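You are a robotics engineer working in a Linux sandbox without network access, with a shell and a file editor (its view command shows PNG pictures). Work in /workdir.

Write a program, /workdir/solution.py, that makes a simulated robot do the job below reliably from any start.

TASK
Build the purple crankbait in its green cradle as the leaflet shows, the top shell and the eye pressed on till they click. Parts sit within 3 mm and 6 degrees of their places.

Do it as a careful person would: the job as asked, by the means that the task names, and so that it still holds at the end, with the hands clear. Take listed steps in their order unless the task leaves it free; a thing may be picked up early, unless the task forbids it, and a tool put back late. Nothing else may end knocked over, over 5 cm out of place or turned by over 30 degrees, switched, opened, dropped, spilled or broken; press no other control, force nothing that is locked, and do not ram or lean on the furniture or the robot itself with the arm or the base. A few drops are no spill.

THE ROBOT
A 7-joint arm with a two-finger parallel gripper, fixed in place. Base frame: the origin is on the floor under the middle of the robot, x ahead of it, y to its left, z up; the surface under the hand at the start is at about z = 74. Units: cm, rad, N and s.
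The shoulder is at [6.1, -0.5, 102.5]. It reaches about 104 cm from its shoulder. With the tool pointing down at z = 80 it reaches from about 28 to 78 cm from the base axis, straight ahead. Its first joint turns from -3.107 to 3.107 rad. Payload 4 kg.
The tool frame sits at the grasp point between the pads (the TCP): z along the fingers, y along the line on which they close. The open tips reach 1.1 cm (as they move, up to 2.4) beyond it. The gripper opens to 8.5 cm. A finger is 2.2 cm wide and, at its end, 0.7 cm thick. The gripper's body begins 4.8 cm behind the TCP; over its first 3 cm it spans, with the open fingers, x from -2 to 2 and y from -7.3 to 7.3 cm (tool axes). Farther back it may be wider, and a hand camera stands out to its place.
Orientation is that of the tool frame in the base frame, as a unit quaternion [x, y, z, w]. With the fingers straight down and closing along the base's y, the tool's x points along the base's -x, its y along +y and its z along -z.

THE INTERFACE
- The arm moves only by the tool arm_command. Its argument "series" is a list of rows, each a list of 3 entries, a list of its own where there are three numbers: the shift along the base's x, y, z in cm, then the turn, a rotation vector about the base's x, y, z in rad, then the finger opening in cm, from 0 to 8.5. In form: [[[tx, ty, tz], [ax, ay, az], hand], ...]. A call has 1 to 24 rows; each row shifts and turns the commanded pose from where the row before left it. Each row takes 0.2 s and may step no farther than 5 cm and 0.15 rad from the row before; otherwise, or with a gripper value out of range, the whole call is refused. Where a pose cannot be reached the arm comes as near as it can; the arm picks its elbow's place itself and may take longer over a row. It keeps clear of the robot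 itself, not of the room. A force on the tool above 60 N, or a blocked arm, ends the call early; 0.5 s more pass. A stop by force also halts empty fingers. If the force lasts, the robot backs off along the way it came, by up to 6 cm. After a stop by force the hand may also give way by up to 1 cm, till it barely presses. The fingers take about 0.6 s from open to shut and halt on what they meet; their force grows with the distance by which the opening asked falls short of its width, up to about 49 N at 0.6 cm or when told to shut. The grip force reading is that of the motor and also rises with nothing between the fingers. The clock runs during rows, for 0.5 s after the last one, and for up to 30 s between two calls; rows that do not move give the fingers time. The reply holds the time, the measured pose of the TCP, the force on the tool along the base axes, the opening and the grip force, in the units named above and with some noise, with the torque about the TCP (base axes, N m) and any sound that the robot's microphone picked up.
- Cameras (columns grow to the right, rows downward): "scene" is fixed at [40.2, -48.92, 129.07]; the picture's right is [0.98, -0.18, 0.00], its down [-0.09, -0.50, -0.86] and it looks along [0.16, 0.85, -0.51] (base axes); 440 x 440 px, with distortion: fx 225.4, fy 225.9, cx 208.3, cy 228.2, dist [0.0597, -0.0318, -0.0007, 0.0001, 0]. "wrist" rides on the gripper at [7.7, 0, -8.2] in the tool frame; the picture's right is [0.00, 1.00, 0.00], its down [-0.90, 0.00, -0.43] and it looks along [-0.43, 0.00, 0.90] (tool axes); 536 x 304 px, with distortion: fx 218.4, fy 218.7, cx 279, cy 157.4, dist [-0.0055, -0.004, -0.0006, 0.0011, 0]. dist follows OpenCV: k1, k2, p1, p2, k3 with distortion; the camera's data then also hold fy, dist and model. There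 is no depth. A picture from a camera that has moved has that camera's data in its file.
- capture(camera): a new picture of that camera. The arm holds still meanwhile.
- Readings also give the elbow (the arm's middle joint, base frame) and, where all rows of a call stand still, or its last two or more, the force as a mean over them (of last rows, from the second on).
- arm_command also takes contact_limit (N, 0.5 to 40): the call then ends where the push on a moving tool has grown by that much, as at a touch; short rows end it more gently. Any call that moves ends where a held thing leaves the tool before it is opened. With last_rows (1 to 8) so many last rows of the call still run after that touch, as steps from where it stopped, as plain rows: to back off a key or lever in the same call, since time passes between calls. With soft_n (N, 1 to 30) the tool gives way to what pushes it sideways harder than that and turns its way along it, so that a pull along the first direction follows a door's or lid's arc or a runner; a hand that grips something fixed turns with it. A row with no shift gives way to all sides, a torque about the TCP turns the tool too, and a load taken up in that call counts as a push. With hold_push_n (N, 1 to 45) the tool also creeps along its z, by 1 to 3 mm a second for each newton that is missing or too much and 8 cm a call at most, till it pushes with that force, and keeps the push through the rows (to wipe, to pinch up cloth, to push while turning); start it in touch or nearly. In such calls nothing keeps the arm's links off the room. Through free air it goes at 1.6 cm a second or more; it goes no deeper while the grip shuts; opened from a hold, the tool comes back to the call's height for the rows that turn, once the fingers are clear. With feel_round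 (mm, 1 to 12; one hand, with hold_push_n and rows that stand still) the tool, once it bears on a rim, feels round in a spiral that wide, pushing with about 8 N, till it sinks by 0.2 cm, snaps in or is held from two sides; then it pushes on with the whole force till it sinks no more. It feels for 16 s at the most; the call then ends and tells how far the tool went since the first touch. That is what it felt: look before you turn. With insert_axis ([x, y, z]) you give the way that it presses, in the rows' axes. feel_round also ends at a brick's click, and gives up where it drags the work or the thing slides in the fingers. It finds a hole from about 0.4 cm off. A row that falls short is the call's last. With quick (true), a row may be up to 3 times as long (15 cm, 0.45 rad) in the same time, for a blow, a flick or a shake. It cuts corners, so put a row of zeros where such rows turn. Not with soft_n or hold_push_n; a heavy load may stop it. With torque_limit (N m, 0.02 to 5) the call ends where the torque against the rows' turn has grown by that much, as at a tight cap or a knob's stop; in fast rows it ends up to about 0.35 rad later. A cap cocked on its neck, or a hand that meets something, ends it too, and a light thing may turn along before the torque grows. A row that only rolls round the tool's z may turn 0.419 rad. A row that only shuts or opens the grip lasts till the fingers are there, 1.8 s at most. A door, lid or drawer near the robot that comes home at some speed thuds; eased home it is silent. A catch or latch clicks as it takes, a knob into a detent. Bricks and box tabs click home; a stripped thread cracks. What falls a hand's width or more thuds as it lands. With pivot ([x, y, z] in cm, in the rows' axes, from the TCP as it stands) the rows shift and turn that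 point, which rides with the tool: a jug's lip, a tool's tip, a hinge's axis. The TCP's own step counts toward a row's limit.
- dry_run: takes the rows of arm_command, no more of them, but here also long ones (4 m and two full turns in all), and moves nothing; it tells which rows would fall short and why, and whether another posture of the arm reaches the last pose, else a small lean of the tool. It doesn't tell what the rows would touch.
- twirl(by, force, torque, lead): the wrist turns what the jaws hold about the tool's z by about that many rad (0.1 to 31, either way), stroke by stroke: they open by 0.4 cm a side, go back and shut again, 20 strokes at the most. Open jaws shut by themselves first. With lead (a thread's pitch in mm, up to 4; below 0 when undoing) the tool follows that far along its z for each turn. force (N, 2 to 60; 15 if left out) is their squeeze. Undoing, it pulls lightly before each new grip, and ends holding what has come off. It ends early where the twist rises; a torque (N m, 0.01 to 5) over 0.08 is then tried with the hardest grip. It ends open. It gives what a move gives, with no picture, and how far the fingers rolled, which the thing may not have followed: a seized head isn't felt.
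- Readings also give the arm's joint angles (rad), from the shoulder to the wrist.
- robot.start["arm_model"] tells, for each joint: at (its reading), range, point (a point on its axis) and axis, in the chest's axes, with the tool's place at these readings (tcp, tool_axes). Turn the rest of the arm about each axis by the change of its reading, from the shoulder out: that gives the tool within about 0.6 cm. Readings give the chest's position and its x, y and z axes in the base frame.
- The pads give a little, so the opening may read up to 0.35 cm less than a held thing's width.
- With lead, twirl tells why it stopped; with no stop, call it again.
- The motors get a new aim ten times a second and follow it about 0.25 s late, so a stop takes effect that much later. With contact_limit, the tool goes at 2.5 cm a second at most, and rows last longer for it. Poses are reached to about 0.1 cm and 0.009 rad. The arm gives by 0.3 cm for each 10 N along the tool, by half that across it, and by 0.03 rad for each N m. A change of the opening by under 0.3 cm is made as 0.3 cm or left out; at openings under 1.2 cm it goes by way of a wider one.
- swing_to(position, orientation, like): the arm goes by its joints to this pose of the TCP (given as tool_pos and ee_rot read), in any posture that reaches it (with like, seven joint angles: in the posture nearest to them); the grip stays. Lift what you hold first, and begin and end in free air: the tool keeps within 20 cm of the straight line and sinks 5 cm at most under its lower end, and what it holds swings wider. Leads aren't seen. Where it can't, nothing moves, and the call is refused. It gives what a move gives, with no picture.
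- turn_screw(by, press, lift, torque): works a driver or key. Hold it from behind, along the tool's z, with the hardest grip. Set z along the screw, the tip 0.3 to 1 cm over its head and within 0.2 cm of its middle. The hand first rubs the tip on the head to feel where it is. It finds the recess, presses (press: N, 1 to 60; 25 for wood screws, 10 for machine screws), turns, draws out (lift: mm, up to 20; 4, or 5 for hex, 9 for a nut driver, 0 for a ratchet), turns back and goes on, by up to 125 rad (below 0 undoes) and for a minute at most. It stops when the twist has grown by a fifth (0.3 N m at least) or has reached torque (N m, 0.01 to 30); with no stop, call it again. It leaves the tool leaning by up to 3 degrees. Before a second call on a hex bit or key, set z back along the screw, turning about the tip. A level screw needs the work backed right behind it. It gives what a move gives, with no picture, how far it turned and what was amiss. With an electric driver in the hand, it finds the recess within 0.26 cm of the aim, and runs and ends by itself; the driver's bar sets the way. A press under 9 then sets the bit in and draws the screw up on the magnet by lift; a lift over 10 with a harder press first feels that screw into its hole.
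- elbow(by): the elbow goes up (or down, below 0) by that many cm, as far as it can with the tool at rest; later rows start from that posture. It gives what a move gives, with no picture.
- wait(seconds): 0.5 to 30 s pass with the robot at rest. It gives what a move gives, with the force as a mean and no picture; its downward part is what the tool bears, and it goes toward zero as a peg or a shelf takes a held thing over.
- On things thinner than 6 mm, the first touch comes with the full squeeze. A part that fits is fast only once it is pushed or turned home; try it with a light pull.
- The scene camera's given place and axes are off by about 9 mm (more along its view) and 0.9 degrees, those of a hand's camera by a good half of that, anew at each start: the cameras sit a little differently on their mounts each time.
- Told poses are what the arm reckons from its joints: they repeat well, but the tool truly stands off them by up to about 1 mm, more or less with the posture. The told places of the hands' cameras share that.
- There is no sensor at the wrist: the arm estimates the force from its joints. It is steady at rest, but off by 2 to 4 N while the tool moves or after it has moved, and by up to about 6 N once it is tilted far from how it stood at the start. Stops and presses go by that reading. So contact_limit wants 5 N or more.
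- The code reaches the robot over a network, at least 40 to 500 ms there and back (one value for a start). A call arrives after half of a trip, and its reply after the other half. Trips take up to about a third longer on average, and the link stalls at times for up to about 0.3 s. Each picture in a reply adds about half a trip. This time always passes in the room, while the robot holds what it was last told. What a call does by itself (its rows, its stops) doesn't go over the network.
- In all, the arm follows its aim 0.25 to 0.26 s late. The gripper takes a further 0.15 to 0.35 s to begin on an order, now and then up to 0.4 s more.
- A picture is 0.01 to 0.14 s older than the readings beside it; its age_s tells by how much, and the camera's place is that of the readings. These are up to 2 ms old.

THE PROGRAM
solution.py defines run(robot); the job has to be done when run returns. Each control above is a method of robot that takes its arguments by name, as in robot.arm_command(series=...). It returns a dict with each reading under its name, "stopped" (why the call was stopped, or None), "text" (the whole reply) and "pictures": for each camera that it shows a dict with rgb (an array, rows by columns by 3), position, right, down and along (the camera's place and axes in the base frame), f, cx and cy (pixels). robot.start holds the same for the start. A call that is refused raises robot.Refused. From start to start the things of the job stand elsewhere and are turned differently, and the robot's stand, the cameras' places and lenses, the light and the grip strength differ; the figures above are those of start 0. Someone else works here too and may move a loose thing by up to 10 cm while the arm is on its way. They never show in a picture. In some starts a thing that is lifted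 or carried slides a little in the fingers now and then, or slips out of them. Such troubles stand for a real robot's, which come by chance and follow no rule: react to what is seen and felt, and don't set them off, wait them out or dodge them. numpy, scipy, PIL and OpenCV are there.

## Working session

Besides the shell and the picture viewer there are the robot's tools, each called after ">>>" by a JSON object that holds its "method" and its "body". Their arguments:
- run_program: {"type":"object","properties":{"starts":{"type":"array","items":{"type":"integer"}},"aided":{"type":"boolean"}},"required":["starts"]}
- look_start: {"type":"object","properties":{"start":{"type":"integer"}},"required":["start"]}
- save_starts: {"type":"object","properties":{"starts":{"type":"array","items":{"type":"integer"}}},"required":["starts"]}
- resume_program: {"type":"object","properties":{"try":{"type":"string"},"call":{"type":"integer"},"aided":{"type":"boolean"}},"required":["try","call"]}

Start 0 reads:
time_s: 0.0
tool_pos: [40.02, 22.66, 107.28]
ee_rot: [0.0, 1.0, 0.0, 0.0]
contact_force: [0.0, 0.0, 0.0]
moment: [0.0, 0.0, 0.0]
finger_gap: 8.53
gripper_force: 0.0
joint angles: [0.241, 0.271, -0.459, 1.487, 0.119, 1.414, 2.438]
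elbow: [16.81, 2.0, 143.1]
chest position: [-0.01, -0.01, 102.49]
chest axes: [[1.0, 0.0, 0.0], [0.0, 1.0, 0.0], [0.0, 0.0, 1.0]]
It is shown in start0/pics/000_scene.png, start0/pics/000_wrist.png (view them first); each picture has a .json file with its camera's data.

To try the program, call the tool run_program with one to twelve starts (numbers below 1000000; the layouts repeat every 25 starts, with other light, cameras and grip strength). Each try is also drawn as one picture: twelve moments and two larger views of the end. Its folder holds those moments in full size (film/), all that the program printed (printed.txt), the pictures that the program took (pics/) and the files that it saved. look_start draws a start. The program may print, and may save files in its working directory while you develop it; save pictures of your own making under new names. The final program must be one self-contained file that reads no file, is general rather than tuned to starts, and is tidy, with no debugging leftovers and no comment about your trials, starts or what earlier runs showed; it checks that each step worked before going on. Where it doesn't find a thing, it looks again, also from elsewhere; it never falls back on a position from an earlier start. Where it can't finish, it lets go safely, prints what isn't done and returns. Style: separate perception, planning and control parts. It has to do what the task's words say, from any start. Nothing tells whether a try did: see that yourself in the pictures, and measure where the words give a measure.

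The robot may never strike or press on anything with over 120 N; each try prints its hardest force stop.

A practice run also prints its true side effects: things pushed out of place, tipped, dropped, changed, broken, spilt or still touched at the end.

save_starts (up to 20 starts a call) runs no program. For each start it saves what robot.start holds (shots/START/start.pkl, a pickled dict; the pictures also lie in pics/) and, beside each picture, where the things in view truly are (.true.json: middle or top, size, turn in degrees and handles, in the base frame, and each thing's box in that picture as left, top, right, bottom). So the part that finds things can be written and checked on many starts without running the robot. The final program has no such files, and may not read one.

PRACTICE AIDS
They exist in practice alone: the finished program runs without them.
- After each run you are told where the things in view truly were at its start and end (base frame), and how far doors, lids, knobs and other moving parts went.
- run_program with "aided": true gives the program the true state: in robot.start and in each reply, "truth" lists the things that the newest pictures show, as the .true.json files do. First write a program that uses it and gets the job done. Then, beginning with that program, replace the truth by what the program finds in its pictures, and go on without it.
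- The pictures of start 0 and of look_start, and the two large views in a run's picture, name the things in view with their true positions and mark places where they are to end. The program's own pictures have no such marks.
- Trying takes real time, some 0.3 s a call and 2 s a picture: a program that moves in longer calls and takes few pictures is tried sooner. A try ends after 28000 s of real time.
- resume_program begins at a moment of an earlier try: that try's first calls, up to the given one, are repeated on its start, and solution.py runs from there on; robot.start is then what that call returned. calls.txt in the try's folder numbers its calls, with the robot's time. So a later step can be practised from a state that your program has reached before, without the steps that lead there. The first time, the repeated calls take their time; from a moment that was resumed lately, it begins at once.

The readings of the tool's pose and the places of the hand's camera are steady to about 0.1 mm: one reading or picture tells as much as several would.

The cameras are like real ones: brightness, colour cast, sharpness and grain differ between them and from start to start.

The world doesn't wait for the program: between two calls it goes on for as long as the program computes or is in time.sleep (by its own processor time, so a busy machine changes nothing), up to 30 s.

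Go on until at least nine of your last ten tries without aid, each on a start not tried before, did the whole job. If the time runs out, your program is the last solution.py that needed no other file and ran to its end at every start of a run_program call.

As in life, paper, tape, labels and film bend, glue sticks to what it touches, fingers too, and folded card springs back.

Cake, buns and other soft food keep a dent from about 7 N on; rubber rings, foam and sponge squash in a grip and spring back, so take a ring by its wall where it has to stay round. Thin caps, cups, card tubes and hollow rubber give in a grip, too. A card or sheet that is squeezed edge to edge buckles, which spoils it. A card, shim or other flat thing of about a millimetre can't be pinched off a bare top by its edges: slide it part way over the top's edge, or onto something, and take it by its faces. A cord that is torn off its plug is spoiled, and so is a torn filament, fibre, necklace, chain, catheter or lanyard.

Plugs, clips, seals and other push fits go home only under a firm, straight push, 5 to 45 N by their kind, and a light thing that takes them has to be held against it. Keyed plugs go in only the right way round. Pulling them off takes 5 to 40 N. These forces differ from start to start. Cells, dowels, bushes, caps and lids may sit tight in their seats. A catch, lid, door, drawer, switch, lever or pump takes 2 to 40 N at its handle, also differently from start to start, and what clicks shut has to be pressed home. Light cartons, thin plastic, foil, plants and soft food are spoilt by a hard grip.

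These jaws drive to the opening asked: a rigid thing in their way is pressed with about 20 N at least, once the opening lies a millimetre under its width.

```bash
cd /workdir; ls -laR . | head -50; cat start0/pics/*.json; nproc; python3 -c "import cv2, scipy, numpy; print(cv2.__version__, scipy.__version__, numpy.__version__)"; pip list 2>/dev/null
```

```text
.:
total 16
drwxr-xr-x  4 agent agent 4096 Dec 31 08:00 .
drwxr-xr-x 22 root  root  4096 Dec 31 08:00 ..
drwxr-xr-x  2 agent agent 4096 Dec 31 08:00 pics
drwxr-xr-x  3 agent agent 4096 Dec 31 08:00 start0

./pics:
total 8
drwxr-xr-x 2 agent agent 4096 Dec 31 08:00 .
drwxr-xr-x 4 agent agent 4096 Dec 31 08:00 ..

./start0:
total 12
drwxr-xr-x 3 agent agent 4096 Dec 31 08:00 .
drwxr-xr-x 4 agent agent 4096 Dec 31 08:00 ..
drwxr-xr-x 2 agent agent 4096 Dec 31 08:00 pics

./start0/pics:
total 488
drwxr-xr-x 2 agent agent   4096 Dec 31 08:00 .
drwxr-xr-x 3 agent agent   4096 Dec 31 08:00 ..
-rw-r--r-- 1 agent agent    275 Jan  1  1970 000_scene.json
-rw-r--r-- 1 agent agent 261068 Jan  1  1970 000_scene.png
-rw-r--r-- 1 agent agent    271 Jan  1  1970 000_wrist.json
-rw-r--r-- 1 agent agent 217798 Jan  1  1970 000_wrist.png
{"position": [40.2, -48.92, 129.07], "right": [0.9836, -0.1804, 0.0], "down": [-0.0913, -0.4976, -0.8626], "along": [0.1556, 0.8484, -0.5059], "f": 225.4, "cx": 208.3, "cy": 228.2, "fy": 225.9, "dist": [0.0597, -0.0318, -0.0007, 0.0001, 0], "model": "radial", "age_s": 0.089}{"position": [32.28, 22.62, 115.49], "right": [-0.0007, 1.0, 0.0008], "down": [0.9026, 0.0002, 0.4304], "along": [0.4304, 0.001, -0.9026], "f": 218.4, "cx": 279.0, "cy": 157.4, "fy": 218.7, "dist": [-0.0055, -0.004, -0.0006, 0.0011, 0], "model": "radial", "age_s": 0.019}2
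4.12.0 1.16.1 2.3.5
```

View /workdir/start0/pics/000_scene.png

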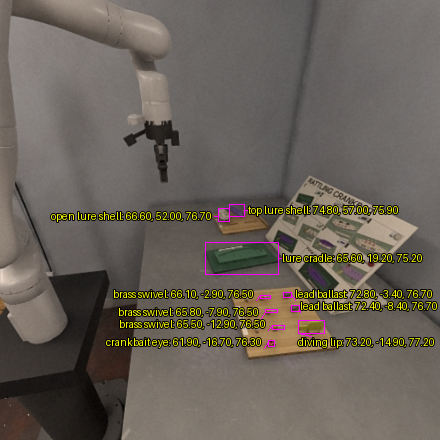

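View /workdir/start0/pics/000_wrist.png

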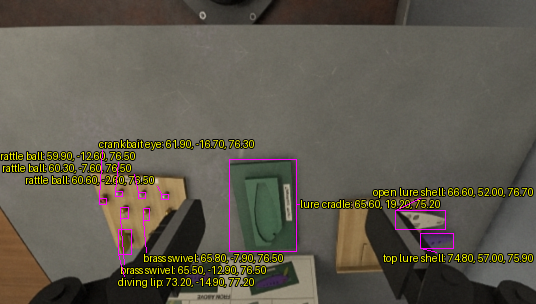

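>>> {"method": "save_starts", "body": {"starts": [0,1,2,3,4,5,6,7,8,9,10,11]}}

```text
shots/0: start.pkl, pics/000_scene.true.json, pics/000_wrist.true.json
shots/1: start.pkl, pics/000_scene.true.json, pics/000_wrist.true.json
shots/2: start.pkl, pics/000_scene.true.json, pics/000_wrist.true.json
shots/3: start.pkl, pics/000_scene.true.json, pics/000_wrist.true.json
shots/4: start.pkl, pics/000_scene.true.json, pics/000_wrist.true.json
shots/5: start.pkl, pics/000_scene.true.json, pics/000_wrist.true.json
shots/6: start.pkl, pics/000_scene.true.json, pics/000_wrist.true.json
shots/7: start.pkl, pics/000_scene.true.json, pics/000_wrist.true.json
shots/8: start.pkl, pics/000_scene.true.json, pics/000_wrist.true.json
shots/9: start.pkl, pics/000_scene.true.json, pics/000_wrist.true.json
shots/10: start.pkl, pics/000_scene.true.json, pics/000_wrist.true.json
shots/11: start.pkl, pics/000_scene.true.json, pics/000_wrist.true.json
```

```bash
cd /workdir; ls -R shots | head -30; cat shots/0/pics/*.true.json
```

```text
shots:
0
1
10
11
2
3
4
5
6
7
8
9

shots/0:
pics
start.pkl

shots/0/pics:
000_scene.json
000_scene.png
000_scene.true.json
000_wrist.json
000_wrist.png
000_wrist.true.json

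shots/1:
pics
start.pkl

{"time_s": 0.0, "things": [{"name": "lure cradle", "centre": [65.6, 19.2, 75.2], "size": [25.0, 13.0, 2.4], "yaw": -175.0, "tilt": 0, "foot_top_z": [74.0, 76.4], "box": [205, 242, 278, 274]}, {"name": "open lure shell", "centre": [66.6, 52.0, 76.7], "size": [17.0, 5.2, 1.9], "yaw": 83.0, "tilt": 7, "foot_top_z": [74.7, 78.6], "box": [218, 208, 229, 221]}, {"name": "rattle ball", "centre": [60.6, -2.6, 76.5], "size": [1.2, 1.2, 1.2], "yaw": -4.0, "tilt": 0, "foot_top_z": [75.9, 77.1]}, {"name": "rattle ball", "centre": [60.3, -7.6, 76.5], "size": [1.2, 1.2, 1.2], "yaw": -4.0, "tilt": 0, "foot_top_z": [75.9, 77.1]}, {"name": "rattle ball", "centre": [59.9, -12.6, 76.5], "size": [1.2, 1.2, 1.2], "yaw": -4.0, "tilt": 0, "foot_top_z": [75.9, 77.1]}, {"name": "lead ballast", "centre": [72.8, -3.4, 76.7], "size": [2.0, 1.1, 1.1], "yaw": -4.0, "tilt": 0, "foot_top_z": [76.1, 77.2], "box": [283, 292, 291, 297]}, {"name": "lead ballast", "centre": [72.4, -8.4, 76.7], "size": [2.0, 1.1, 1.1], "yaw": -4.0, "tilt": 0, "foot_top_z": [76.1, 77.2], "box": [291, 305, 299, 311]}, {"name": "brass swivel", "centre": [66.1, -2.9, 76.5], "size": [3.1, 1.0, 0.9], "yaw": -4.0, "tilt": 0, "foot_top_z": [76.1, 77.0], "box": [260, 295, 270, 298]}, {"name": "brass swivel", "centre": [65.8, -7.9, 76.5], "size": [3.1, 1.0, 0.9], "yaw": -4.0, "tilt": 0, "foot_top_z": [76.1, 77.0], "box": [265, 309, 277, 312]}, {"name": "brass swivel", "centre": [65.5, -12.9, 76.5], "size": [3.1, 1.0, 0.9], "yaw": -4.0, "tilt": 0, "foot_top_z": [76.1, 77.0], "box": [272, 325, 284, 329]}, {"name": "diving lip", "centre": [73.2, -14.9, 77.2], "size": [6.4, 0.3, 4.0], "yaw": -4.0, "tilt": 0, "foot_top_z": [75.2, 79.2], "box": [298, 320, 324, 333]}, {"name": "top lure shell", "centre": [74.8, 57.0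, 75.9], "size": [17.0, 5.2, 1.4], "yaw": 97.0, "tilt": 7, "foot_top_z": [74.2, 77.6], "box": [229, 204, 244, 216]}, {"name": "crankbait eye", "centre": [61.9, -16.7, 76.3], "size": [1.3, 1.3, 1.1], "yaw": -94.0, "tilt": 0, "foot_top_z": [75.8, 76.9], "box": [268, 340, 274, 346]}]}{"time_s": 0.0, "things": [{"name": "lure cradle", "centre": [65.6, 19.2, 75.2], "size": [25.0, 13.0, 2.4], "yaw": -175.0, "tilt": 0, "foot_top_z": [74.0, 76.4], "box": [229, 159, 296, 251]}, {"name": "open lure shell", "centre": [66.6, 52.0, 76.7], "size": [17.0, 5.2, 1.9], "yaw": 83.0, "tilt": 7, "foot_top_z": [74.7, 78.6], "box": [395, 210, 445, 229]}, {"name": "rattle ball", "centre": [60.6, -2.6, 76.5], "size": [1.2, 1.2, 1.2], "yaw": -4.0, "tilt": 0, "foot_top_z": [75.9, 77.1], "box": [161, 194, 168, 199]}, {"name": "rattle ball", "centre": [60.3, -7.6, 76.5], "size": [1.2, 1.2, 1.2], "yaw": -4.0, "tilt": 0, "foot_top_z": [75.9, 77.1], "box": [138, 192, 145, 198]}, {"name": "rattle ball", "centre": [59.9, -12.6, 76.5], "size": [1.2, 1.2, 1.2], "yaw": -4.0, "tilt": 0, "foot_top_z": [75.9, 77.1], "box": [115, 191, 122, 196]}, {"name": "lead ballast", "centre": [72.8, -3.4, 76.7], "size": [2.0, 1.1, 1.1], "yaw": -4.0, "tilt": 0, "foot_top_z": [76.1, 77.2]}, {"name": "lead ballast", "centre": [72.4, -8.4, 76.7], "size": [2.0, 1.1, 1.1], "yaw": -4.0, "tilt": 0, "foot_top_z": [76.1, 77.2]}, {"name": "brass swivel", "centre": [66.1, -2.9, 76.5], "size": [3.1, 1.0, 0.9], "yaw": -4.0, "tilt": 0, "foot_top_z": [76.1, 77.0]}, {"name": "brass swivel", "centre": [65.8, -7.9, 76.5], "size": [3.1, 1.0, 0.9], "yaw": -4.0, "tilt": 0, "foot_top_z": [76.1, 77.0], "box": [143, 208, 149, 220]}, {"name": "brass swivel", "centre": [65.5, -12.9, 76.5], "size": [3.1, 1.0, 0.9], "yaw": -4.0, "tilt": 0, "foot_top_z":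 [76.1, 77.0], "box": [120, 207, 128, 218]}, {"name": "diving lip", "centre": [73.2, -14.9, 77.2], "size": [6.4, 0.3, 4.0], "yaw": -4.0, "tilt": 0, "foot_top_z": [75.2, 79.2], "box": [118, 229, 131, 254]}, {"name": "top lure shell", "centre": [74.8, 57.0, 75.9], "size": [17.0, 5.2, 1.4], "yaw": 97.0, "tilt": 7, "foot_top_z": [74.2, 77.6], "box": [420, 233, 453, 248]}, {"name": "crankbait eye", "centre": [61.9, -16.7, 76.3], "size": [1.3, 1.3, 1.1], "yaw": -94.0, "tilt": 0, "foot_top_z": [75.8, 76.9], "box": [99, 198, 106, 204]}]}
```

```bash
cd /workdir; cat > dump.py <<'E'
import json,sys,pickle
for s in sys.argv[1:]:
    print('==',s)
    st=pickle.load(open(f'shots/{s}/start.pkl','rb'))
    print(st['tool_pos'],st['ee_rot'],st['pictures']['scene']['position'], st['pictures']['wrist']['rgb'].shape, st['pictures']['wrist']['f'],st['pictures']['scene']['rgb'].shape, st['pictures']['scene']['f'])
    seen=set()
    for c in ('scene','wrist'):
        for t in json.load(open(f'shots/{s}/pics/000_{c}.true.json'))['things']:
            k=(t['name'],tuple(t['centre']))
            if k in seen: continue
            seen.add(k)
            print('  ',t['name'],t['centre'],t['size'],t['yaw'],t['tilt'],t['foot_top_z'], {k:v for k,v in t.items() if k not in ('name','centre','size','yaw','tilt','foot_top_z','box')})
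E
python3 dump.py 1 2 3 4 5; python3 -c "
import pickle
s=pickle.load(open('shots/0/start.pkl','rb'))
for k,v in s.items():
    if k!='pictures': print(k,v)
print({k:(v if k!='rgb' else 0) for k,v in s['pictures']['wrist'].items()})
"
python3 -c "
from PIL import Image
W=Image.new('RGB',(440*4,440*3))
V=Image.new('RGB',(536*3,304*4))
for i in range(12):
    W.paste(Image.open(f'shots/{i}/pics/000_scene.png'),(440*(i%4),440*(i//4)))
    V.paste(Image.open(f'shots/{i}/pics/000_wrist.png'),(536*(i%3),304*(i//3)))
W.save('/tmp/a.png');V.save('/tmp/b.png')
"
```

```text
== 1
[45.43, -7.39, 107.89] [0.0, 1.0, 0.001, 0.0] [  5.77 -49.25 129.03] (304, 536, 3) 218.4 (440, 440, 3) 238.3
   lure cradle [53.8, -5.3, 75.2] [25.0, 13.0, 2.4] -73.0 0 [74.0, 76.4] {}
   open lure shell [54.2, 26.3, 76.7] [17.0, 5.2, 1.9] -110.0 0 [75.8, 77.7] {}
   rattle ball [51.2, -29.6, 76.5] [1.2, 1.2, 1.2] 8.0 0 [75.9, 77.1] {}
   rattle ball [52.0, -34.6, 76.5] [1.2, 1.2, 1.2] 8.0 0 [75.9, 77.1] {}
   rattle ball [52.7, -39.5, 76.5] [1.2, 1.2, 1.2] 8.0 0 [75.9, 77.1] {}
   lead ballast [63.3, -27.8, 76.7] [2.0, 1.1, 1.1] 8.0 0 [76.1, 77.2] {}
   lead ballast [64.0, -32.8, 76.7] [2.0, 1.1, 1.1] 8.0 0 [76.1, 77.2] {}
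   brass swivel [56.7, -28.8, 76.5] [3.1, 1.0, 0.9] 8.0 0 [76.1, 77.0] {}
   brass swivel [57.4, -33.8, 76.5] [3.1, 1.0, 0.9] 8.0 0 [76.1, 77.0] {}
   brass swivel [58.1, -38.7, 76.5] [3.1, 1.0, 0.9] 8.0 0 [76.1, 77.0] {}
   diving lip [66.2, -39.1, 77.2] [6.4, 0.3, 4.0] 8.0 0 [75.2, 79.2] {}
   top lure shell [62.6, 27.5, 76.4] [17.0, 5.2, 1.4] 67.0 7 [74.7, 78.1] {}
   crankbait eye [55.4, -43.1, 76.3] [1.3, 1.3, 1.1] -82.0 0 [75.8, 76.9] {}
== 2
[27.29, -38.62, 103.32] [0.0, 1.0, 0.0, 0.0] [ 22.29 -64.5  128.58] (304, 536, 3) 218.4 (440, 440, 3) 211.7
   lure cradle [47.4, -50.1, 75.2] [25.0, 13.0, 2.4] -154.0 0 [74.0, 76.4] {}
   open lure shell [61.0, -21.3, 76.7] [17.0, 5.2, 1.9] -166.0 0 [75.8, 77.7] {}
   rattle ball [24.9, -56.2, 76.5] [1.2, 1.2, 1.2] -51.0 0 [75.9, 77.1] {}
   rattle ball [21.0, -59.4, 76.5] [1.2, 1.2, 1.2] -51.0 0 [75.9, 77.1] {}
   rattle ball [17.1, -62.5, 76.5] [1.2, 1.2, 1.2] -51.0 0 [75.9, 77.1] {}
   lead ballast [32.5, -65.8, 76.7] [2.0, 1.1, 1.1] -51.0 0 [76.1, 77.2] {}
   lead ballast [28.6, -68.9, 76.7] [2.0, 1.1, 1.1] -51.0 0 [76.1, 77.2] {}
   brass swivel [28.4, -60.6, 76.5] [3.1, 1.0, 0.9] -51.0 0 [76.1, 77.0] {}
   brass swivel [24.5, -63.7, 76.5] [3.1, 1.0, 0.9] -51.0 0 [76.1, 77.0] {}
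   brass swivel [20.6, -66.8, 76.5] [3.1, 1.0, 0.9] -51.0 0 [76.1, 77.0] {}
   diving lip [24.3, -73.9, 77.2] [6.4, 0.3, 4.0] -51.0 0 [75.2, 79.2] {}
   top lure shell [65.7, -30.8, 76.5] [17.0, 5.2, 1.4] -144.0 0 [75.8, 77.2] {}
   crankbait eye [15.4, -66.7, 76.3] [1.3, 1.3, 1.1] -141.0 0 [75.8, 76.9] {}
   fittings board [24.7, -65.6, 75.2] [20.0, 22.0, 2.4] -141.0 0 [74.0, 76.4] {}
== 3
[9.9, -45.99, 102.41] [0.001, 1.0, 0.0, 0.0] [ 39.84 -64.52 128.55] (304, 536, 3) 218.4 (440, 440, 3) 210.8
   lure cradle [41.1, -48.3, 75.2] [25.0, 13.0, 2.4] -61.0 0 [74.0, 76.4] {}
   open lure shell [50.5, -23.5, 76.5] [17.0, 5.2, 1.9] 72.0 11 [74.9, 78.1] {}
   rattle ball [22.2, -56.0, 76.5] [1.2, 1.2, 1.2] -48.0 0 [75.9, 77.1] {}
   rattle ball [18.5, -59.4, 76.5] [1.2, 1.2, 1.2] -48.0 0 [75.9, 77.1] {}
   rattle ball [14.8, -62.7, 76.5] [1.2, 1.2, 1.2] -48.0 0 [75.9, 77.1] {}
   lead ballast [30.4, -65.1, 76.7] [2.0, 1.1, 1.1] -48.0 0 [76.1, 77.2] {}
   lead ballast [26.6, -68.5, 76.7] [2.0, 1.1, 1.1] -48.0 0 [76.1, 77.2] {}
   brass swivel [25.9, -60.2, 76.5] [3.1, 1.0, 0.9] -48.0 0 [76.1, 77.0] {}
   brass swivel [22.2, -63.5, 76.5] [3.1, 1.0, 0.9] -48.0 0 [76.1, 77.0] {}
   brass swivel [18.5, -66.8, 76.5] [3.1, 1.0, 0.9] -48.0 0 [76.1, 77.0] {}
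   diving lip [22.6, -73.7, 77.2] [6.4, 0.3, 4.0] -48.0 0 [75.2, 79.2] {}
   top lure shell [64.3, -25.0, 76.5] [17.0, 5.2, 1.4] -101.0 0 [75.8, 77.2] {}
   crankbait eye [13.3, -67.0, 76.3] [1.3, 1.3, 1.1] -138.0 0 [75.8, 76.9] {}
   fittings board [22.5, -65.4, 75.2] [20.0, 22.0, 2.4] -138.0 0 [74.0, 76.4] {}
== 4
[44.67, -10.68, 107.66] [0.0, 1.0, 0.001, -0.001] [  5.8   64.47 144.88] (304, 536, 3) 218.4 (440, 440, 3) 226.1
   lure cradle [65.8, 25.9, 75.2] [25.0, 13.0, 2.4] 11.0 0 [74.0, 76.4] {}
   open lure shell [55.2, 67.5, 76.3] [17.0, 5.2, 1.9] 126.0 10 [73.9, 78.7] {}
   rattle ball [60.1, 6.7, 76.5] [1.2, 1.2, 1.2] -14.0 0 [75.9, 77.1] {}
   rattle ball [58.9, 1.8, 76.5] [1.2, 1.2, 1.2] -14.0 0 [75.9, 77.1] {}
   rattle ball [57.6, -3.0, 76.5] [1.2, 1.2, 1.2] -14.0 0 [75.9, 77.1] {}
   lead ballast [71.9, 3.7, 76.7] [2.0, 1.1, 1.1] -14.0 0 [76.1, 77.2] {}
   lead ballast [70.7, -1.2, 76.7] [2.0, 1.1, 1.1] -14.0 0 [76.1, 77.2] {}
   brass swivel [65.5, 5.3, 76.5] [3.1, 1.0, 0.9] -14.0 0 [76.1, 77.0] {}
   brass swivel [64.2, 0.5, 76.5] [3.1, 1.0, 0.9] -14.0 0 [76.1, 77.0] {}
   brass swivel [63.0, -4.4, 76.5] [3.1, 1.0, 0.9] -14.0 0 [76.1, 77.0] {}
   diving lip [70.3, -7.8, 77.2] [6.4, 0.3, 4.0] -14.0 0 [75.2, 79.2] {}
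   top lure shell [66.7, 54.8, 76.5] [17.0, 5.2, 1.4] -112.0 0 [75.8, 77.2] {}
   crankbait eye [58.8, -7.4, 76.3] [1.3, 1.3, 1.1] -104.0 0 [75.8, 76.9] {}
   fittings board [65.6, -0.9, 75.2] [20.0, 22.0, 2.4] -104.0 0 [74.0, 76.4] {}
== 5
[48.55, -24.37, 102.56] [0.0, 1.0, 0.0, 0.0] [  5.83 -50.09 128.74] (304, 536, 3) 218.4 (440, 440, 3) 213.0
   lure cradle [42.4, -49.1, 75.2] [25.0, 13.0, 2.4] -31.0 0 [74.0, 76.4] {}
   open lure shell [78.3, -30.1, 76.7] [17.0, 5.2, 1.9] -144.0 0 [75.8, 77.7] {}
   rattle ball [17.1, -65.6, 76.5] [1.2, 1.2, 1.2] -29.0 0 [75.9, 77.1] {}
   lead ballast [32.6, -62.7, 76.7] [2.0, 1.1, 1.1] -29.0 0 [76.1, 77.2] {}
   lead ballast [30.2, -67.1, 76.7] [2.0, 1.1, 1.1] -29.0 0 [76.1, 77.2] {}
   brass swivel [26.7, -59.5, 76.5] [3.1, 1.0, 0.9] -29.0 0 [76.1, 77.0] {}
   brass swivel [24.3, -63.9, 76.5] [3.1, 1.0, 0.9] -29.0 0 [76.1, 77.0] {}
   brass swivel [21.9, -68.2, 76.5] [3.1, 1.0, 0.9] -29.0 0 [76.1, 77.0] {}
   diving lip [28.1, -73.3, 77.2] [6.4, 0.3, 4.0] -29.0 0 [75.2, 79.2] {}
   top lure shell [81.9, -37.6, 76.5] [17.0, 5.2, 1.4] -149.0 0 [75.8, 77.2] {}
   crankbait eye [17.1, -70.1, 76.3] [1.3, 1.3, 1.1] -119.0 0 [75.8, 76.9] {}
   shell board [81.0, -33.8, 75.3] [20.0, 22.0, 2.6] -144.0 0 [74.0, 76.6] {}
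stopped None
text time_s: 0.0
tool_pos: [40.02, 22.66, 107.28]
ee_rot: [0.0, 1.0, 0.0, 0.0]
contact_force: [0.0, 0.0, 0.0]
moment: [0.0, 0.0, 0.0]
finger_gap: 8.53
gripper_force: 0.0
joint angles: [0.241, 0.271, -0.459, 1.487, 0.119, 1.414, 2.438]
elbow: [16.81, 2.0, 143.1]
chest position: [-0.01, -0.01, 102.49]
chest axes: [[1.0, 0.0, 0.0], [0.0, 1.0, 0.0], [0.0, 0.0, 1.0]]
time_s 0.0
tool_pos [40.02, 22.66, 107.28]
ee_rot [0.0, 1.0, 0.0, 0.0]
contact_force [0.0, 0.0, 0.0]
moment [0.0, 0.0, 0.0]
finger_gap 8.53
gripper_force 0.0
joint angles [0.241, 0.271, -0.459, 1.487, 0.119, 1.414, 2.438]
elbow [16.81, 2.0, 143.1]
chest position [-0.01, -0.01, 102.49]
chest axes [[1.0, 0.0, 0.0], [0.0, 1.0, 0.0], [0.0, 0.0, 1.0]]
arm_model {'at': [0.2412, 0.27, -0.45867, 1.4865, 0.11956, 1.41284, 2.43805], 'range': [[-3.05433, 3.05433], [-2.19911, 2.19911], [-3.05433, 3.05433], [0.03491, 2.53073], [-3.05433, 3.05433], [-2.04204, 2.04204], [-3.05433, 3.05433]], 'point': [[6.0, 0.0, -12.84], [6.13, -0.52, 0.0], [11.73, 0.2, 20.28], [16.78, 2.03, 40.63], [32.06, 15.85, 37.43], [40.02, 22.63, 35.76], [40.01, 22.65, 19.02]], 'axis': [[0.0, 0.0, 1.0], [-0.2389, 0.971, 0.0], [-0.259, -0.0637, -0.9638], [-0.6285, 0.7688, 0.1181], [-0.7526, -0.6395, 0.1571], [-0.6475, 0.7621, 0.0003], [0.0001, -0.0004, 1.0]], 'slides': [False, False, False, False, False, False, False], 'tcp': [40.01, 22.66, 4.81], 'tool_axes': [[-1.0, -0.0008, 0.0001], [-0.0008, 1.0, 0.0004], [-0.0001, 0.0004, -1.0]]}
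{'position': array([ 32.28,  22.62, 115.49]), 'right': array([-7.e-04,  1.e+00,  8.e-04]), 'down': array([9.026e-01, 2.000e-04, 4.304e-01]), 'along': array([ 0.4304,  0.001 , -0.9026]), 'f': 218.4, 'cx': 279.0, 'cy': 157.4, 'fy': 218.7, 'dist': array([-0.0055, -0.004 , -0.0006,  0.0011,  0.    ]), 'model': 'radial', 'age_s': 0.019, 'rgb': 0}
```

View /tmp/a.png

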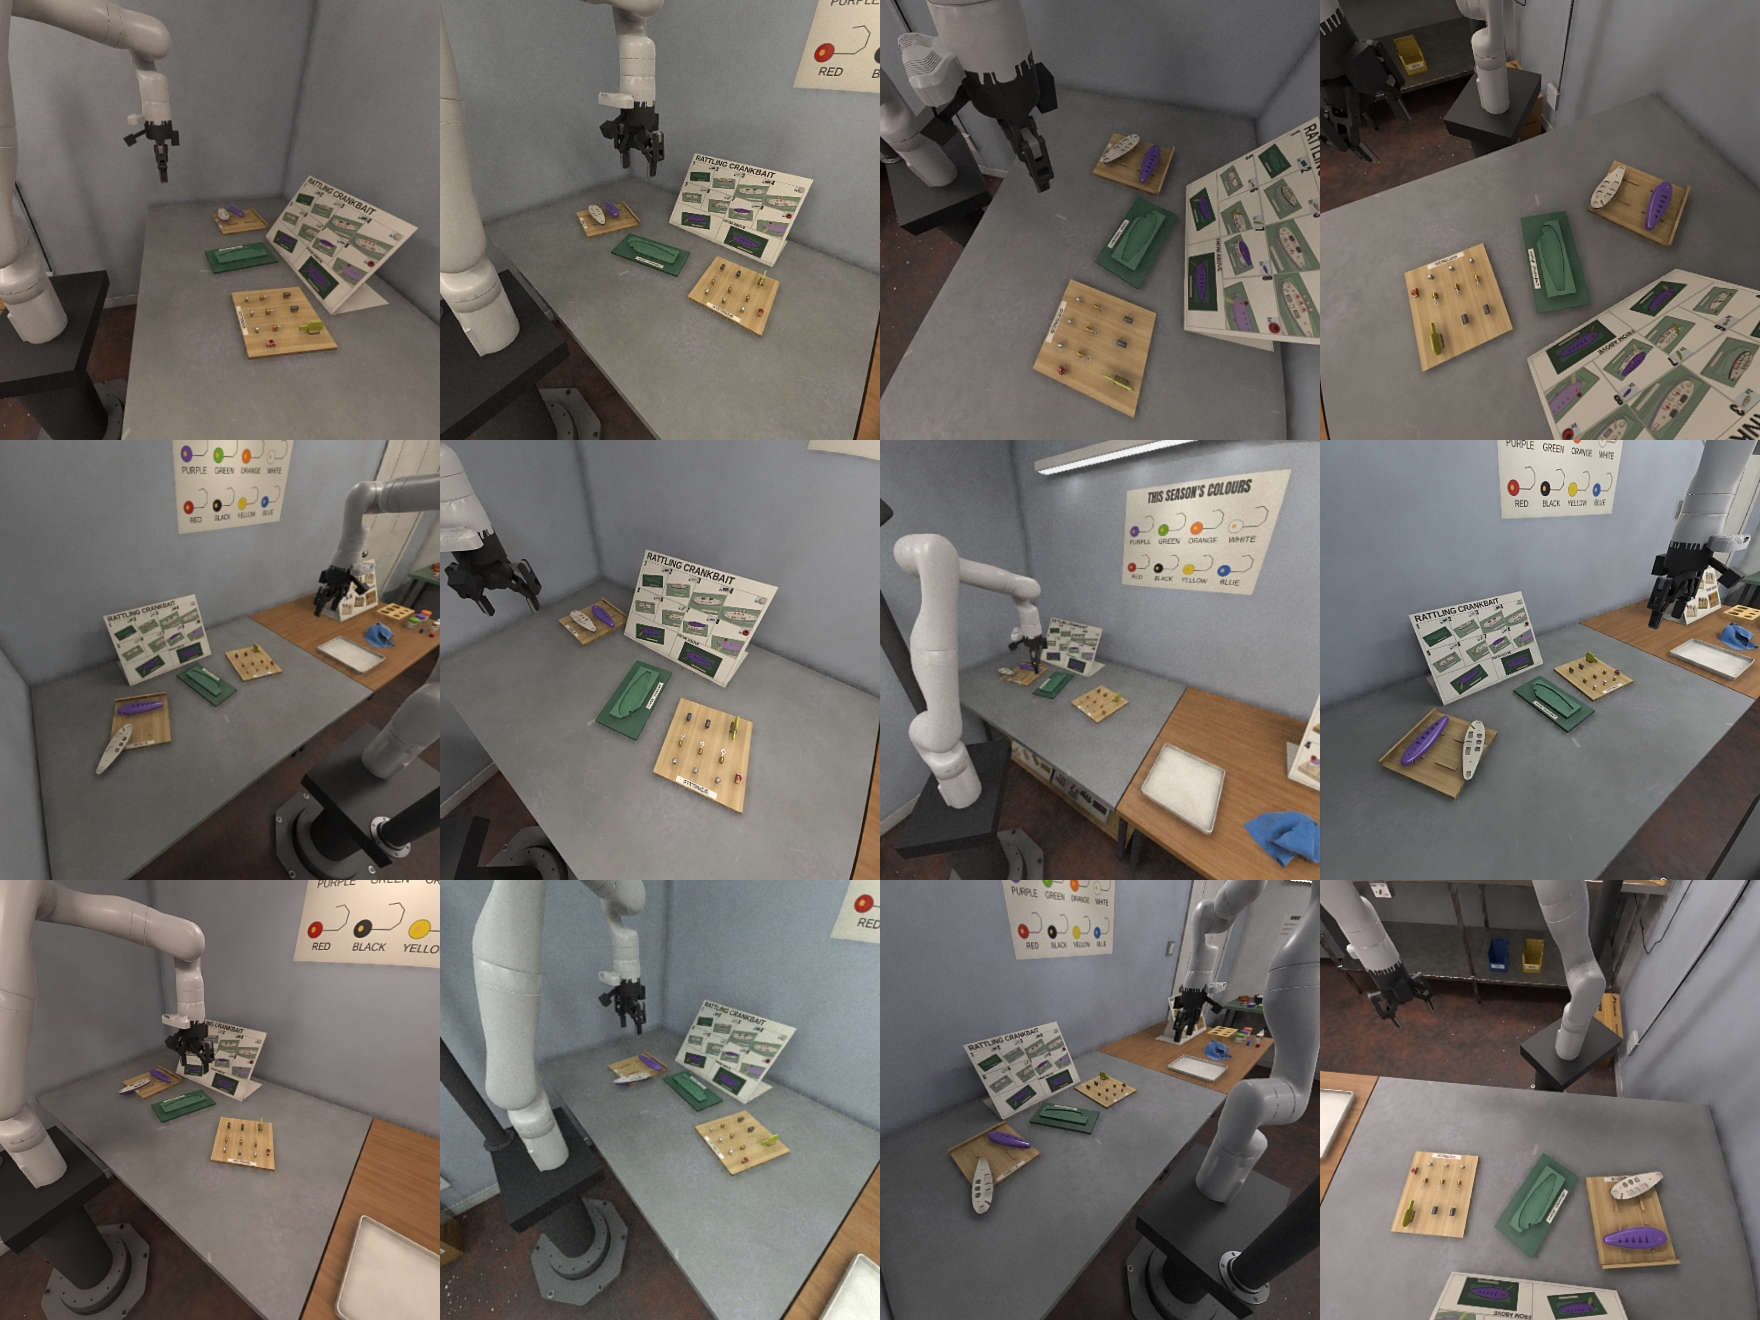

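View /tmp/b.png

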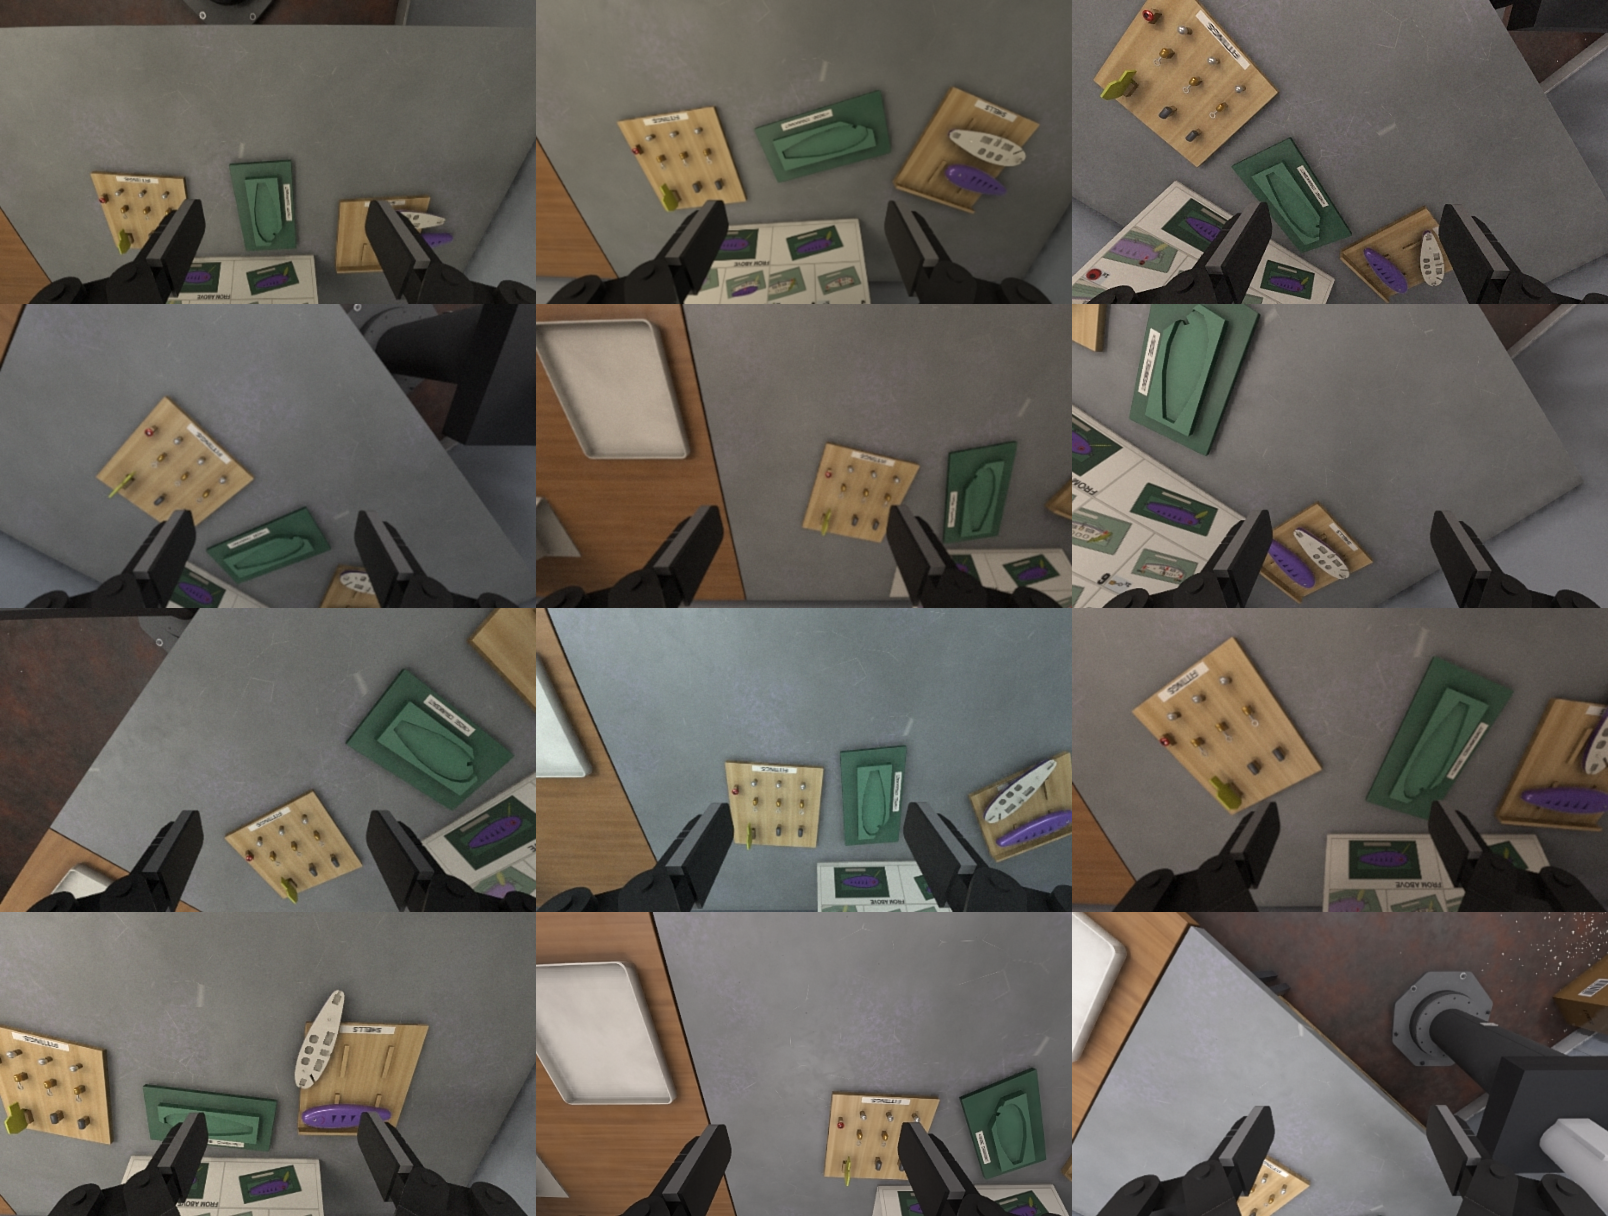

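>>> {"method": "save_starts", "body": {"starts": [12,13,14,15,16,17,18,19,20,21,22,23,24,25,26,50]}}

```text
shots/12: start.pkl, pics/000_scene.true.json, pics/000_wrist.true.json
shots/13: start.pkl, pics/000_scene.true.json, pics/000_wrist.true.json
shots/14: start.pkl, pics/000_scene.true.json, pics/000_wrist.true.json
shots/15: start.pkl, pics/000_scene.true.json, pics/000_wrist.true.json
shots/16: start.pkl, pics/000_scene.true.json, pics/000_wrist.true.json
shots/17: start.pkl, pics/000_scene.true.json, pics/000_wrist.true.json
shots/18: start.pkl, pics/000_scene.true.json, pics/000_wrist.true.json
shots/19: start.pkl, pics/000_scene.true.json, pics/000_wrist.true.json
shots/20: start.pkl, pics/000_scene.true.json, pics/000_wrist.true.json
shots/21: start.pkl, pics/000_scene.true.json, pics/000_wrist.true.json
shots/22: start.pkl, pics/000_scene.true.json, pics/000_wrist.true.json
shots/23: start.pkl, pics/000_scene.true.json, pics/000_wrist.true.json
shots/24: start.pkl, pics/000_scene.true.json, pics/000_wrist.true.json
shots/25: start.pkl, pics/000_scene.true.json, pics/000_wrist.true.json
shots/26: start.pkl, pics/000_scene.true.json, pics/000_wrist.true.json
shots/50: start.pkl, pics/000_scene.true.json, pics/000_wrist.true.json
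```

```bash
cd /workdir; python3 dump.py $(seq 0 26) 50 | grep -E "==|cradle|shell|lip|^\[|leaf|board" | sed -e 's/{}//' -e 's/\[17.0, 5.2, 1..\]//' -e 's/\[25.0, 13.0, 2.4\]//' -e 's/(304, 536, 3)//' -e 's/(440, 440, 3)//' -e 's/\[6.4, 0.3, 4.0\]//' -e 's/0 \[74.0, 76.4\]//' -e 's/0 \[75.2, 79.2\]//' -e 's/lure //' | tr -d '\n' | sed 's/==/\n==/g' | tr -s ' '
```

```text
== 0[40.02, 22.66, 107.28] [0.0, 1.0, 0.0, 0.0] [ 40.2 -48.92 129.07] 218.4 225.4 cradle [65.6, 19.2, 75.2] -175.0 open shell [66.6, 52.0, 76.7] 83.0 7 [74.7, 78.6] diving lip [73.2, -14.9, 77.2] -4.0 top shell [74.8, 57.0, 75.9] 97.0 7 [74.2, 77.6] 
== 1[45.43, -7.39, 107.89] [0.0, 1.0, 0.001, 0.0] [ 5.77 -49.25 129.03] 218.4 238.3 cradle [53.8, -5.3, 75.2] -73.0 open shell [54.2, 26.3, 76.7] -110.0 0 [75.8, 77.7] diving lip [66.2, -39.1, 77.2] 8.0 top shell [62.6, 27.5, 76.4] 67.0 7 [74.7, 78.1] 
== 2[27.29, -38.62, 103.32] [0.0, 1.0, 0.0, 0.0] [ 22.29 -64.5 128.58] 218.4 211.7 cradle [47.4, -50.1, 75.2] -154.0 open shell [61.0, -21.3, 76.7] -166.0 0 [75.8, 77.7] diving lip [24.3, -73.9, 77.2] -51.0 top shell [65.7, -30.8, 76.5] -144.0 0 [75.8, 77.2] fittings board [24.7, -65.6, 75.2] [20.0, 22.0, 2.4] -141.0 
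== 3[9.9, -45.99, 102.41] [0.001, 1.0, 0.0, 0.0] [ 39.84 -64.52 128.55] 218.4 210.8 cradle [41.1, -48.3, 75.2] -61.0 open shell [50.5, -23.5, 76.5] 72.0 11 [74.9, 78.1] diving lip [22.6, -73.7, 77.2] -48.0 top shell [64.3, -25.0, 76.5] -101.0 0 [75.8, 77.2] fittings board [22.5, -65.4, 75.2] [20.0, 22.0, 2.4] -138.0 
== 4[44.67, -10.68, 107.66] [0.0, 1.0, 0.001, -0.001] [ 5.8 64.47 144.88] 218.4 226.1 cradle [65.8, 25.9, 75.2] 11.0 open shell [55.2, 67.5, 76.3] 126.0 10 [73.9, 78.7] diving lip [70.3, -7.8, 77.2] -14.0 top shell [66.7, 54.8, 76.5] -112.0 0 [75.8, 77.2] fittings board [65.6, -0.9, 75.2] [20.0, 22.0, 2.4] -104.0 
== 5[48.55, -24.37, 102.56] [0.0, 1.0, 0.0, 0.0] [ 5.83 -50.09 128.74] 218.4 213.0 cradle [42.4, -49.1, 75.2] -31.0 open shell [78.3, -30.1, 76.7] -144.0 0 [75.8, 77.7] diving lip [28.1, -73.3, 77.2] -29.0 top shell [81.9, -37.6, 76.5] -149.0 0 [75.8, 77.2] shell board [81.0, -33.8, 75.3] [20.0, 22.0, 2.6] -144.0 0 [74.0, 76.6] 
== 6[30.5, 34.4, 100.31] [0.0, 1.0, 0.0, 0.0] [ 40.15 -48.9 145.07] 218.4 221.3 cradle [35.8, 58.8, 75.2] -122.0 open shell [6.9, 75.6, 76.2] -52.0 9 [73.8, 78.5] diving lip [66.3, 36.2, 77.2] 32.0 top shell [20.9, 78.4, 76.5] -34.0 0 [75.8, 77.2] fittings board [58.1, 37.5, 75.2] [20.0, 22.0, 2.4] -58.0 
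== 7[45.95, -3.41, 107.52] [0.001, 1.0, 0.001, 0.0] [ 22.85 49.38 129. ] 218.4 238.2 cradle [67.4, 9.0, 75.2] -175.0 open shell [64.1, 38.8, 76.6] 146.0 10 [74.7, 78.5] diving lip [75.0, -18.6, 77.2] -4.0 top shell [74.7, 47.3, 76.5] -58.0 0 [75.8, 77.2] fittings board [69.2, -12.7, 75.2] [20.0, 22.0, 2.4] -94.0 
== 8[50.55, -19.94, 98.96] [0.001, 1.0, 0.0, 0.001] [ 6.34 -63.89 128.42] 218.4 218.5 cradle [56.4, -7.1, 75.2] 160.0 open shell [51.3, 19.6, 76.1] 178.0 0 [75.2, 77.1] diving lip [62.4, -40.9, 77.2] 28.0 top shell [65.1, 17.9, 76.5] -97.0 0 [75.8, 77.2] fittings board [54.4, -39.0, 75.2] [20.0, 22.0, 2.4] -62.0 crankbait leaflet [84.1, -4.1, 87.3] [42.0, 19.3, 26.5] -91.0 0 [74.0, 100.5] 
== 9[44.45, 11.8, 101.45] [0.0, 1.0, 0.0, 0.0] [ 5.58 -49.24 128.86] 218.4 210.6 cradle [64.7, -1.9, 75.2] 82.0 open shell [48.0, 18.2, 76.1] 163.0 0 [75.2, 77.1] diving lip [62.2, -37.8, 77.2] -15.0 top shell [62.5, 24.6, 76.5] 92.0 0 [75.8, 77.2] shell board [56.1, 25.9, 75.3] [20.0, 22.0, 2.6] -91.0 0 [74.0, 76.6] 
== 10[35.47, -29.28, 101.98] [0.001, 1.0, 0.0, 0.001] [ 5.71 49.26 128.96] 218.4 211.2 cradle [58.7, 9.2, 75.2] 28.0 open shell [51.6, 44.7, 76.4] -25.0 7 [74.4, 78.4] diving lip [66.6, -23.0, 77.2] -4.0 top shell [62.0, 31.5, 76.3] -155.0 5 [75.0, 77.6] fittings board [60.8, -17.1, 75.2] [20.0, 22.0, 2.4] -94.0 
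== 11[-17.57, -42.48, 98.95] [-0.001, 1.0, 0.0, 0.0] [ 39.59 -49.66 144.56] 218.4 212.5 cradle [40.5, -45.5, 75.2] 105.0 open shell [55.5, -20.4, 76.6] 71.0 14 [74.7, 78.6] diving lip [20.2, -74.9, 77.2] -45.0 top shell [63.7, -31.6, 76.5] -126.0 0 [75.8, 77.2] 
== 12[13.26, -44.04, 100.31] [0.0, 1.0, 0.0, 0.0] [ 39.85 -64.53 144.53] 218.4 211.3 cradle [34.7, -56.1, 75.2] -82.0 open shell [68.7, -53.9, 76.5] -19.0 12 [74.8, 78.2] diving lip [2.5, -70.2, 77.2] -89.0 top shell [65.2, -68.0, 76.4] -51.0 7 [74.6, 78.1] fittings board [7.9, -63.9, 75.2] [20.0, 22.0, 2.4] -179.0 
== 13[32.08, 32.94, 101.59] [0.0, 1.0, 0.0, 0.0] [ 5.4 64.86 144.52] 218.4 229.7 cradle [38.5, 57.3, 75.2] 126.0 open shell [8.7, 81.9, 76.6] 70.0 10 [74.4, 78.8] diving lip [65.8, 37.3, 77.2] 36.0 top shell [22.5, 83.5, 76.5] -71.0 0 [75.8, 77.2] fittings board [57.6, 38.1, 75.2] [20.0, 22.0, 2.4] -54.0 
== 14[44.8, 10.29, 104.04] [0.001, 1.0, 0.002, 0.0] [ 40.11 -49.25 144.69] 218.4 209.7 cradle [62.2, -0.4, 75.2] -77.0 open shell [51.5, 37.8, 76.1] -111.0 0 [75.2, 77.1] diving lip [62.0, -35.2, 77.2] 0.0 top shell [65.4, 28.3, 76.5] -94.0 0 [75.8, 77.2] shell board [60.4, 28.6, 75.3] [20.0, 22.0, 2.6] -94.0 0 [74.0, 76.6] crankbait leaflet [83.6, 0.4, 87.3] [42.0, 19.3, 26.5] -90.0 0 [74.0, 100.5] 
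== 15[19.41, -45.52, 99.34] [0.0, 1.0, 0.0, 0.0] [ 40.02 -64.28 144.63] 218.4 222.9 cradle [57.8, -10.0, 75.2] -105.0 open shell [61.2, 28.6, 76.5] -89.0 10 [74.9, 78.2] diving lip [64.5, -44.2, 77.2] -6.0 top shell [69.8, 23.7, 76.5] -98.0 0 [75.8, 77.2] 
== 16[22.05, -48.12, 98.74] [0.0, 1.0, -0.001, 0.0] [ 39.93 -64.11 144.8 ] 218.4 240.7 cradle [55.0, -0.2, 75.2] -179.0 open shell [62.8, 21.3, 76.5] 28.0 7 [74.5, 78.5] diving lip [67.6, -33.6, 77.2] 17.0 top shell [70.1, 33.8, 76.3] -165.0 8 [75.1, 77.6] 
== 17[45.38, -29.77, 105.88] [0.003, 1.0, 0.001, 0.0] [ 5.52 -64.69 144.59] 218.4 213.2 cradle [27.9, -61.4, 75.2] -88.0 open shell [58.6, -50.7, 76.4] 141.0 10 [74.2, 78.7] diving lip [2.8, -68.9, 77.2] -93.0 top shell [59.2, -66.4, 76.5] -174.0 0 [75.8, 77.2] 
== 18[44.07, -18.55, 108.5] [0.0, 1.0, 0.0, 0.0] [ 5.88 -64.12 129.4 ] 218.4 210.2 cradle [62.5, 6.5, 75.2] 2.0 open shell [50.2, 22.6, 76.1] -162.0 0 [75.2, 77.1] diving lip [67.1, -26.6, 77.2] -1.0 top shell [61.9, 33.4, 76.5] -69.0 0 [75.8, 77.2] fittings board [61.0, -20.9, 75.2] [20.0, 22.0, 2.4] -91.0 
== 19[52.28, -15.03, 100.89] [0.003, 1.0, 0.001, 0.002] [ 22.37 -64.61 144.56] 218.4 210.8 cradle [49.2, -43.5, 75.2] -135.0 open shell [67.1, -16.1, 76.6] 108.0 7 [74.8, 78.3] top shell [72.7, -29.0, 76.5] -129.0 0 [75.8, 77.2] shell board [68.8, -25.8, 75.3] [20.0, 22.0, 2.6] -129.0 0 [74.0, 76.6] 
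== 20[5.23, -45.69, 103.15] [0.0, 1.0, 0.0, 0.0] [ 39.86 -64.63 144.5 ] 218.4 230.6 cradle [38.8, -47.9, 75.2] 166.0 open shell [56.0, -16.3, 76.1] -20.0 0 [75.2, 77.1] diving lip [20.8, -73.9, 77.2] -42.0 top shell [62.0, -31.7, 76.5] -143.0 0 [75.8, 77.2] fittings board [19.9, -65.7, 75.2] [20.0, 22.0, 2.4] -132.0 
== 21[45.95, -1.49, 105.42] [0.0, 1.0, 0.0, 0.001] [ 22.75 -64.39 144.88] 218.4 209.9 cradle [55.7, -4.8, 75.2] -116.0 open shell [58.2, 24.1, 76.7] -93.0 0 [75.8, 77.7] diving lip [62.6, -38.0, 77.2] 8.0 top shell [67.7, 23.6, 76.5] -93.0 0 [75.8, 77.2] shell board [62.7, 23.9, 75.3] [20.0, 22.0, 2.6] -93.0 0 [74.0, 76.6] 
== 22[32.99, -32.02, 105.11] [0.0, 1.0, 0.0, 0.0] [ 5.75 -64.2 129.06] 218.4 209.5 cradle [60.1, 0.8, 75.2] -23.0 open shell [51.8, 42.6, 76.1] -144.0 0 [75.2, 77.1] diving lip [64.7, -30.9, 77.2] -3.0 top shell [47.8, 27.0, 75.9] 164.0 0 [75.2, 76.6] fittings board [58.8, -25.1, 75.2] [20.0, 22.0, 2.4] -93.0 
== 23[47.57, -18.49, 101.81] [-0.001, 1.0, 0.0, 0.0] [ 5.67 -64.51 128.74] 218.4 210.5 cradle [41.3, -48.3, 75.2] -33.0 open shell [68.5, -17.2, 76.5] -16.0 14 [74.9, 78.1] diving lip [27.9, -72.7, 77.2] -26.0 top shell [69.7, -31.7, 76.5] -153.0 0 [75.8, 77.2] shell board [67.4, -27.3, 75.3] [20.0, 22.0, 2.6] -153.0 0 [74.0, 76.6] 
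== 24[43.99, 10.93, 100.54] [0.0, 1.0, 0.0, 0.001] [ 40.05 64.41 144.58] 218.4 213.7 cradle [59.4, 17.1, 75.2] 36.0 open shell [47.1, 42.1, 76.5] 135.0 4 [74.9, 78.1] diving lip [71.5, -16.1, 77.2] -2.0 top shell [59.1, 46.5, 76.5] -86.0 0 [75.8, 77.2] fittings board [65.5, -10.4, 75.2] [20.0, 22.0, 2.4] -92.0 shell board [55.8, 43.1, 75.3] [20.0, 22.0, 2.6] -80.0 0 [74.0, 76.6] 
== 25[35.13, 29.69, 104.01] [0.0, 1.0, 0.001, 0.0] [ 5.17 -64.22 144.71] 218.4 210.7 cradle [65.6, 19.2, 75.2] -175.0 open shell [66.6, 52.0, 76.7] 83.0 7 [74.7, 78.6] diving lip [73.2, -14.9, 77.2] -4.0 top shell [74.8, 57.0, 75.9] 97.0 7 [74.2, 77.6] 
== 26[46.55, -28.06, 105.12] [0.0, 1.0, 0.0, 0.0] [ 22.38 -49.29 128.72] 218.4 211.0 cradle [53.8, -5.3, 75.2] -73.0 open shell [54.2, 26.3, 76.7] -110.0 0 [75.8, 77.7] diving lip [66.2, -39.1, 77.2] 8.0 top shell [62.6, 27.5, 76.4] 67.0 7 [74.7, 78.1] fittings board [59.2, -34.5, 75.2] [20.0, 22.0, 2.4] -82.0 
== 50[40.32, -22.12, 109.13] [0.0, 1.0, 0.0, 0.0] [ 22.73 49.33 128.92] 218.4 210.3 cradle [65.6, 19.2, 75.2] -175.0 open shell [66.6, 52.0, 76.7] 83.0 7 [74.7, 78.6] diving lip [73.2, -14.9, 77.2] -4.0 top shell [74.8, 57.0, 75.9] 97.0 7 [74.2, 77.6] 
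```

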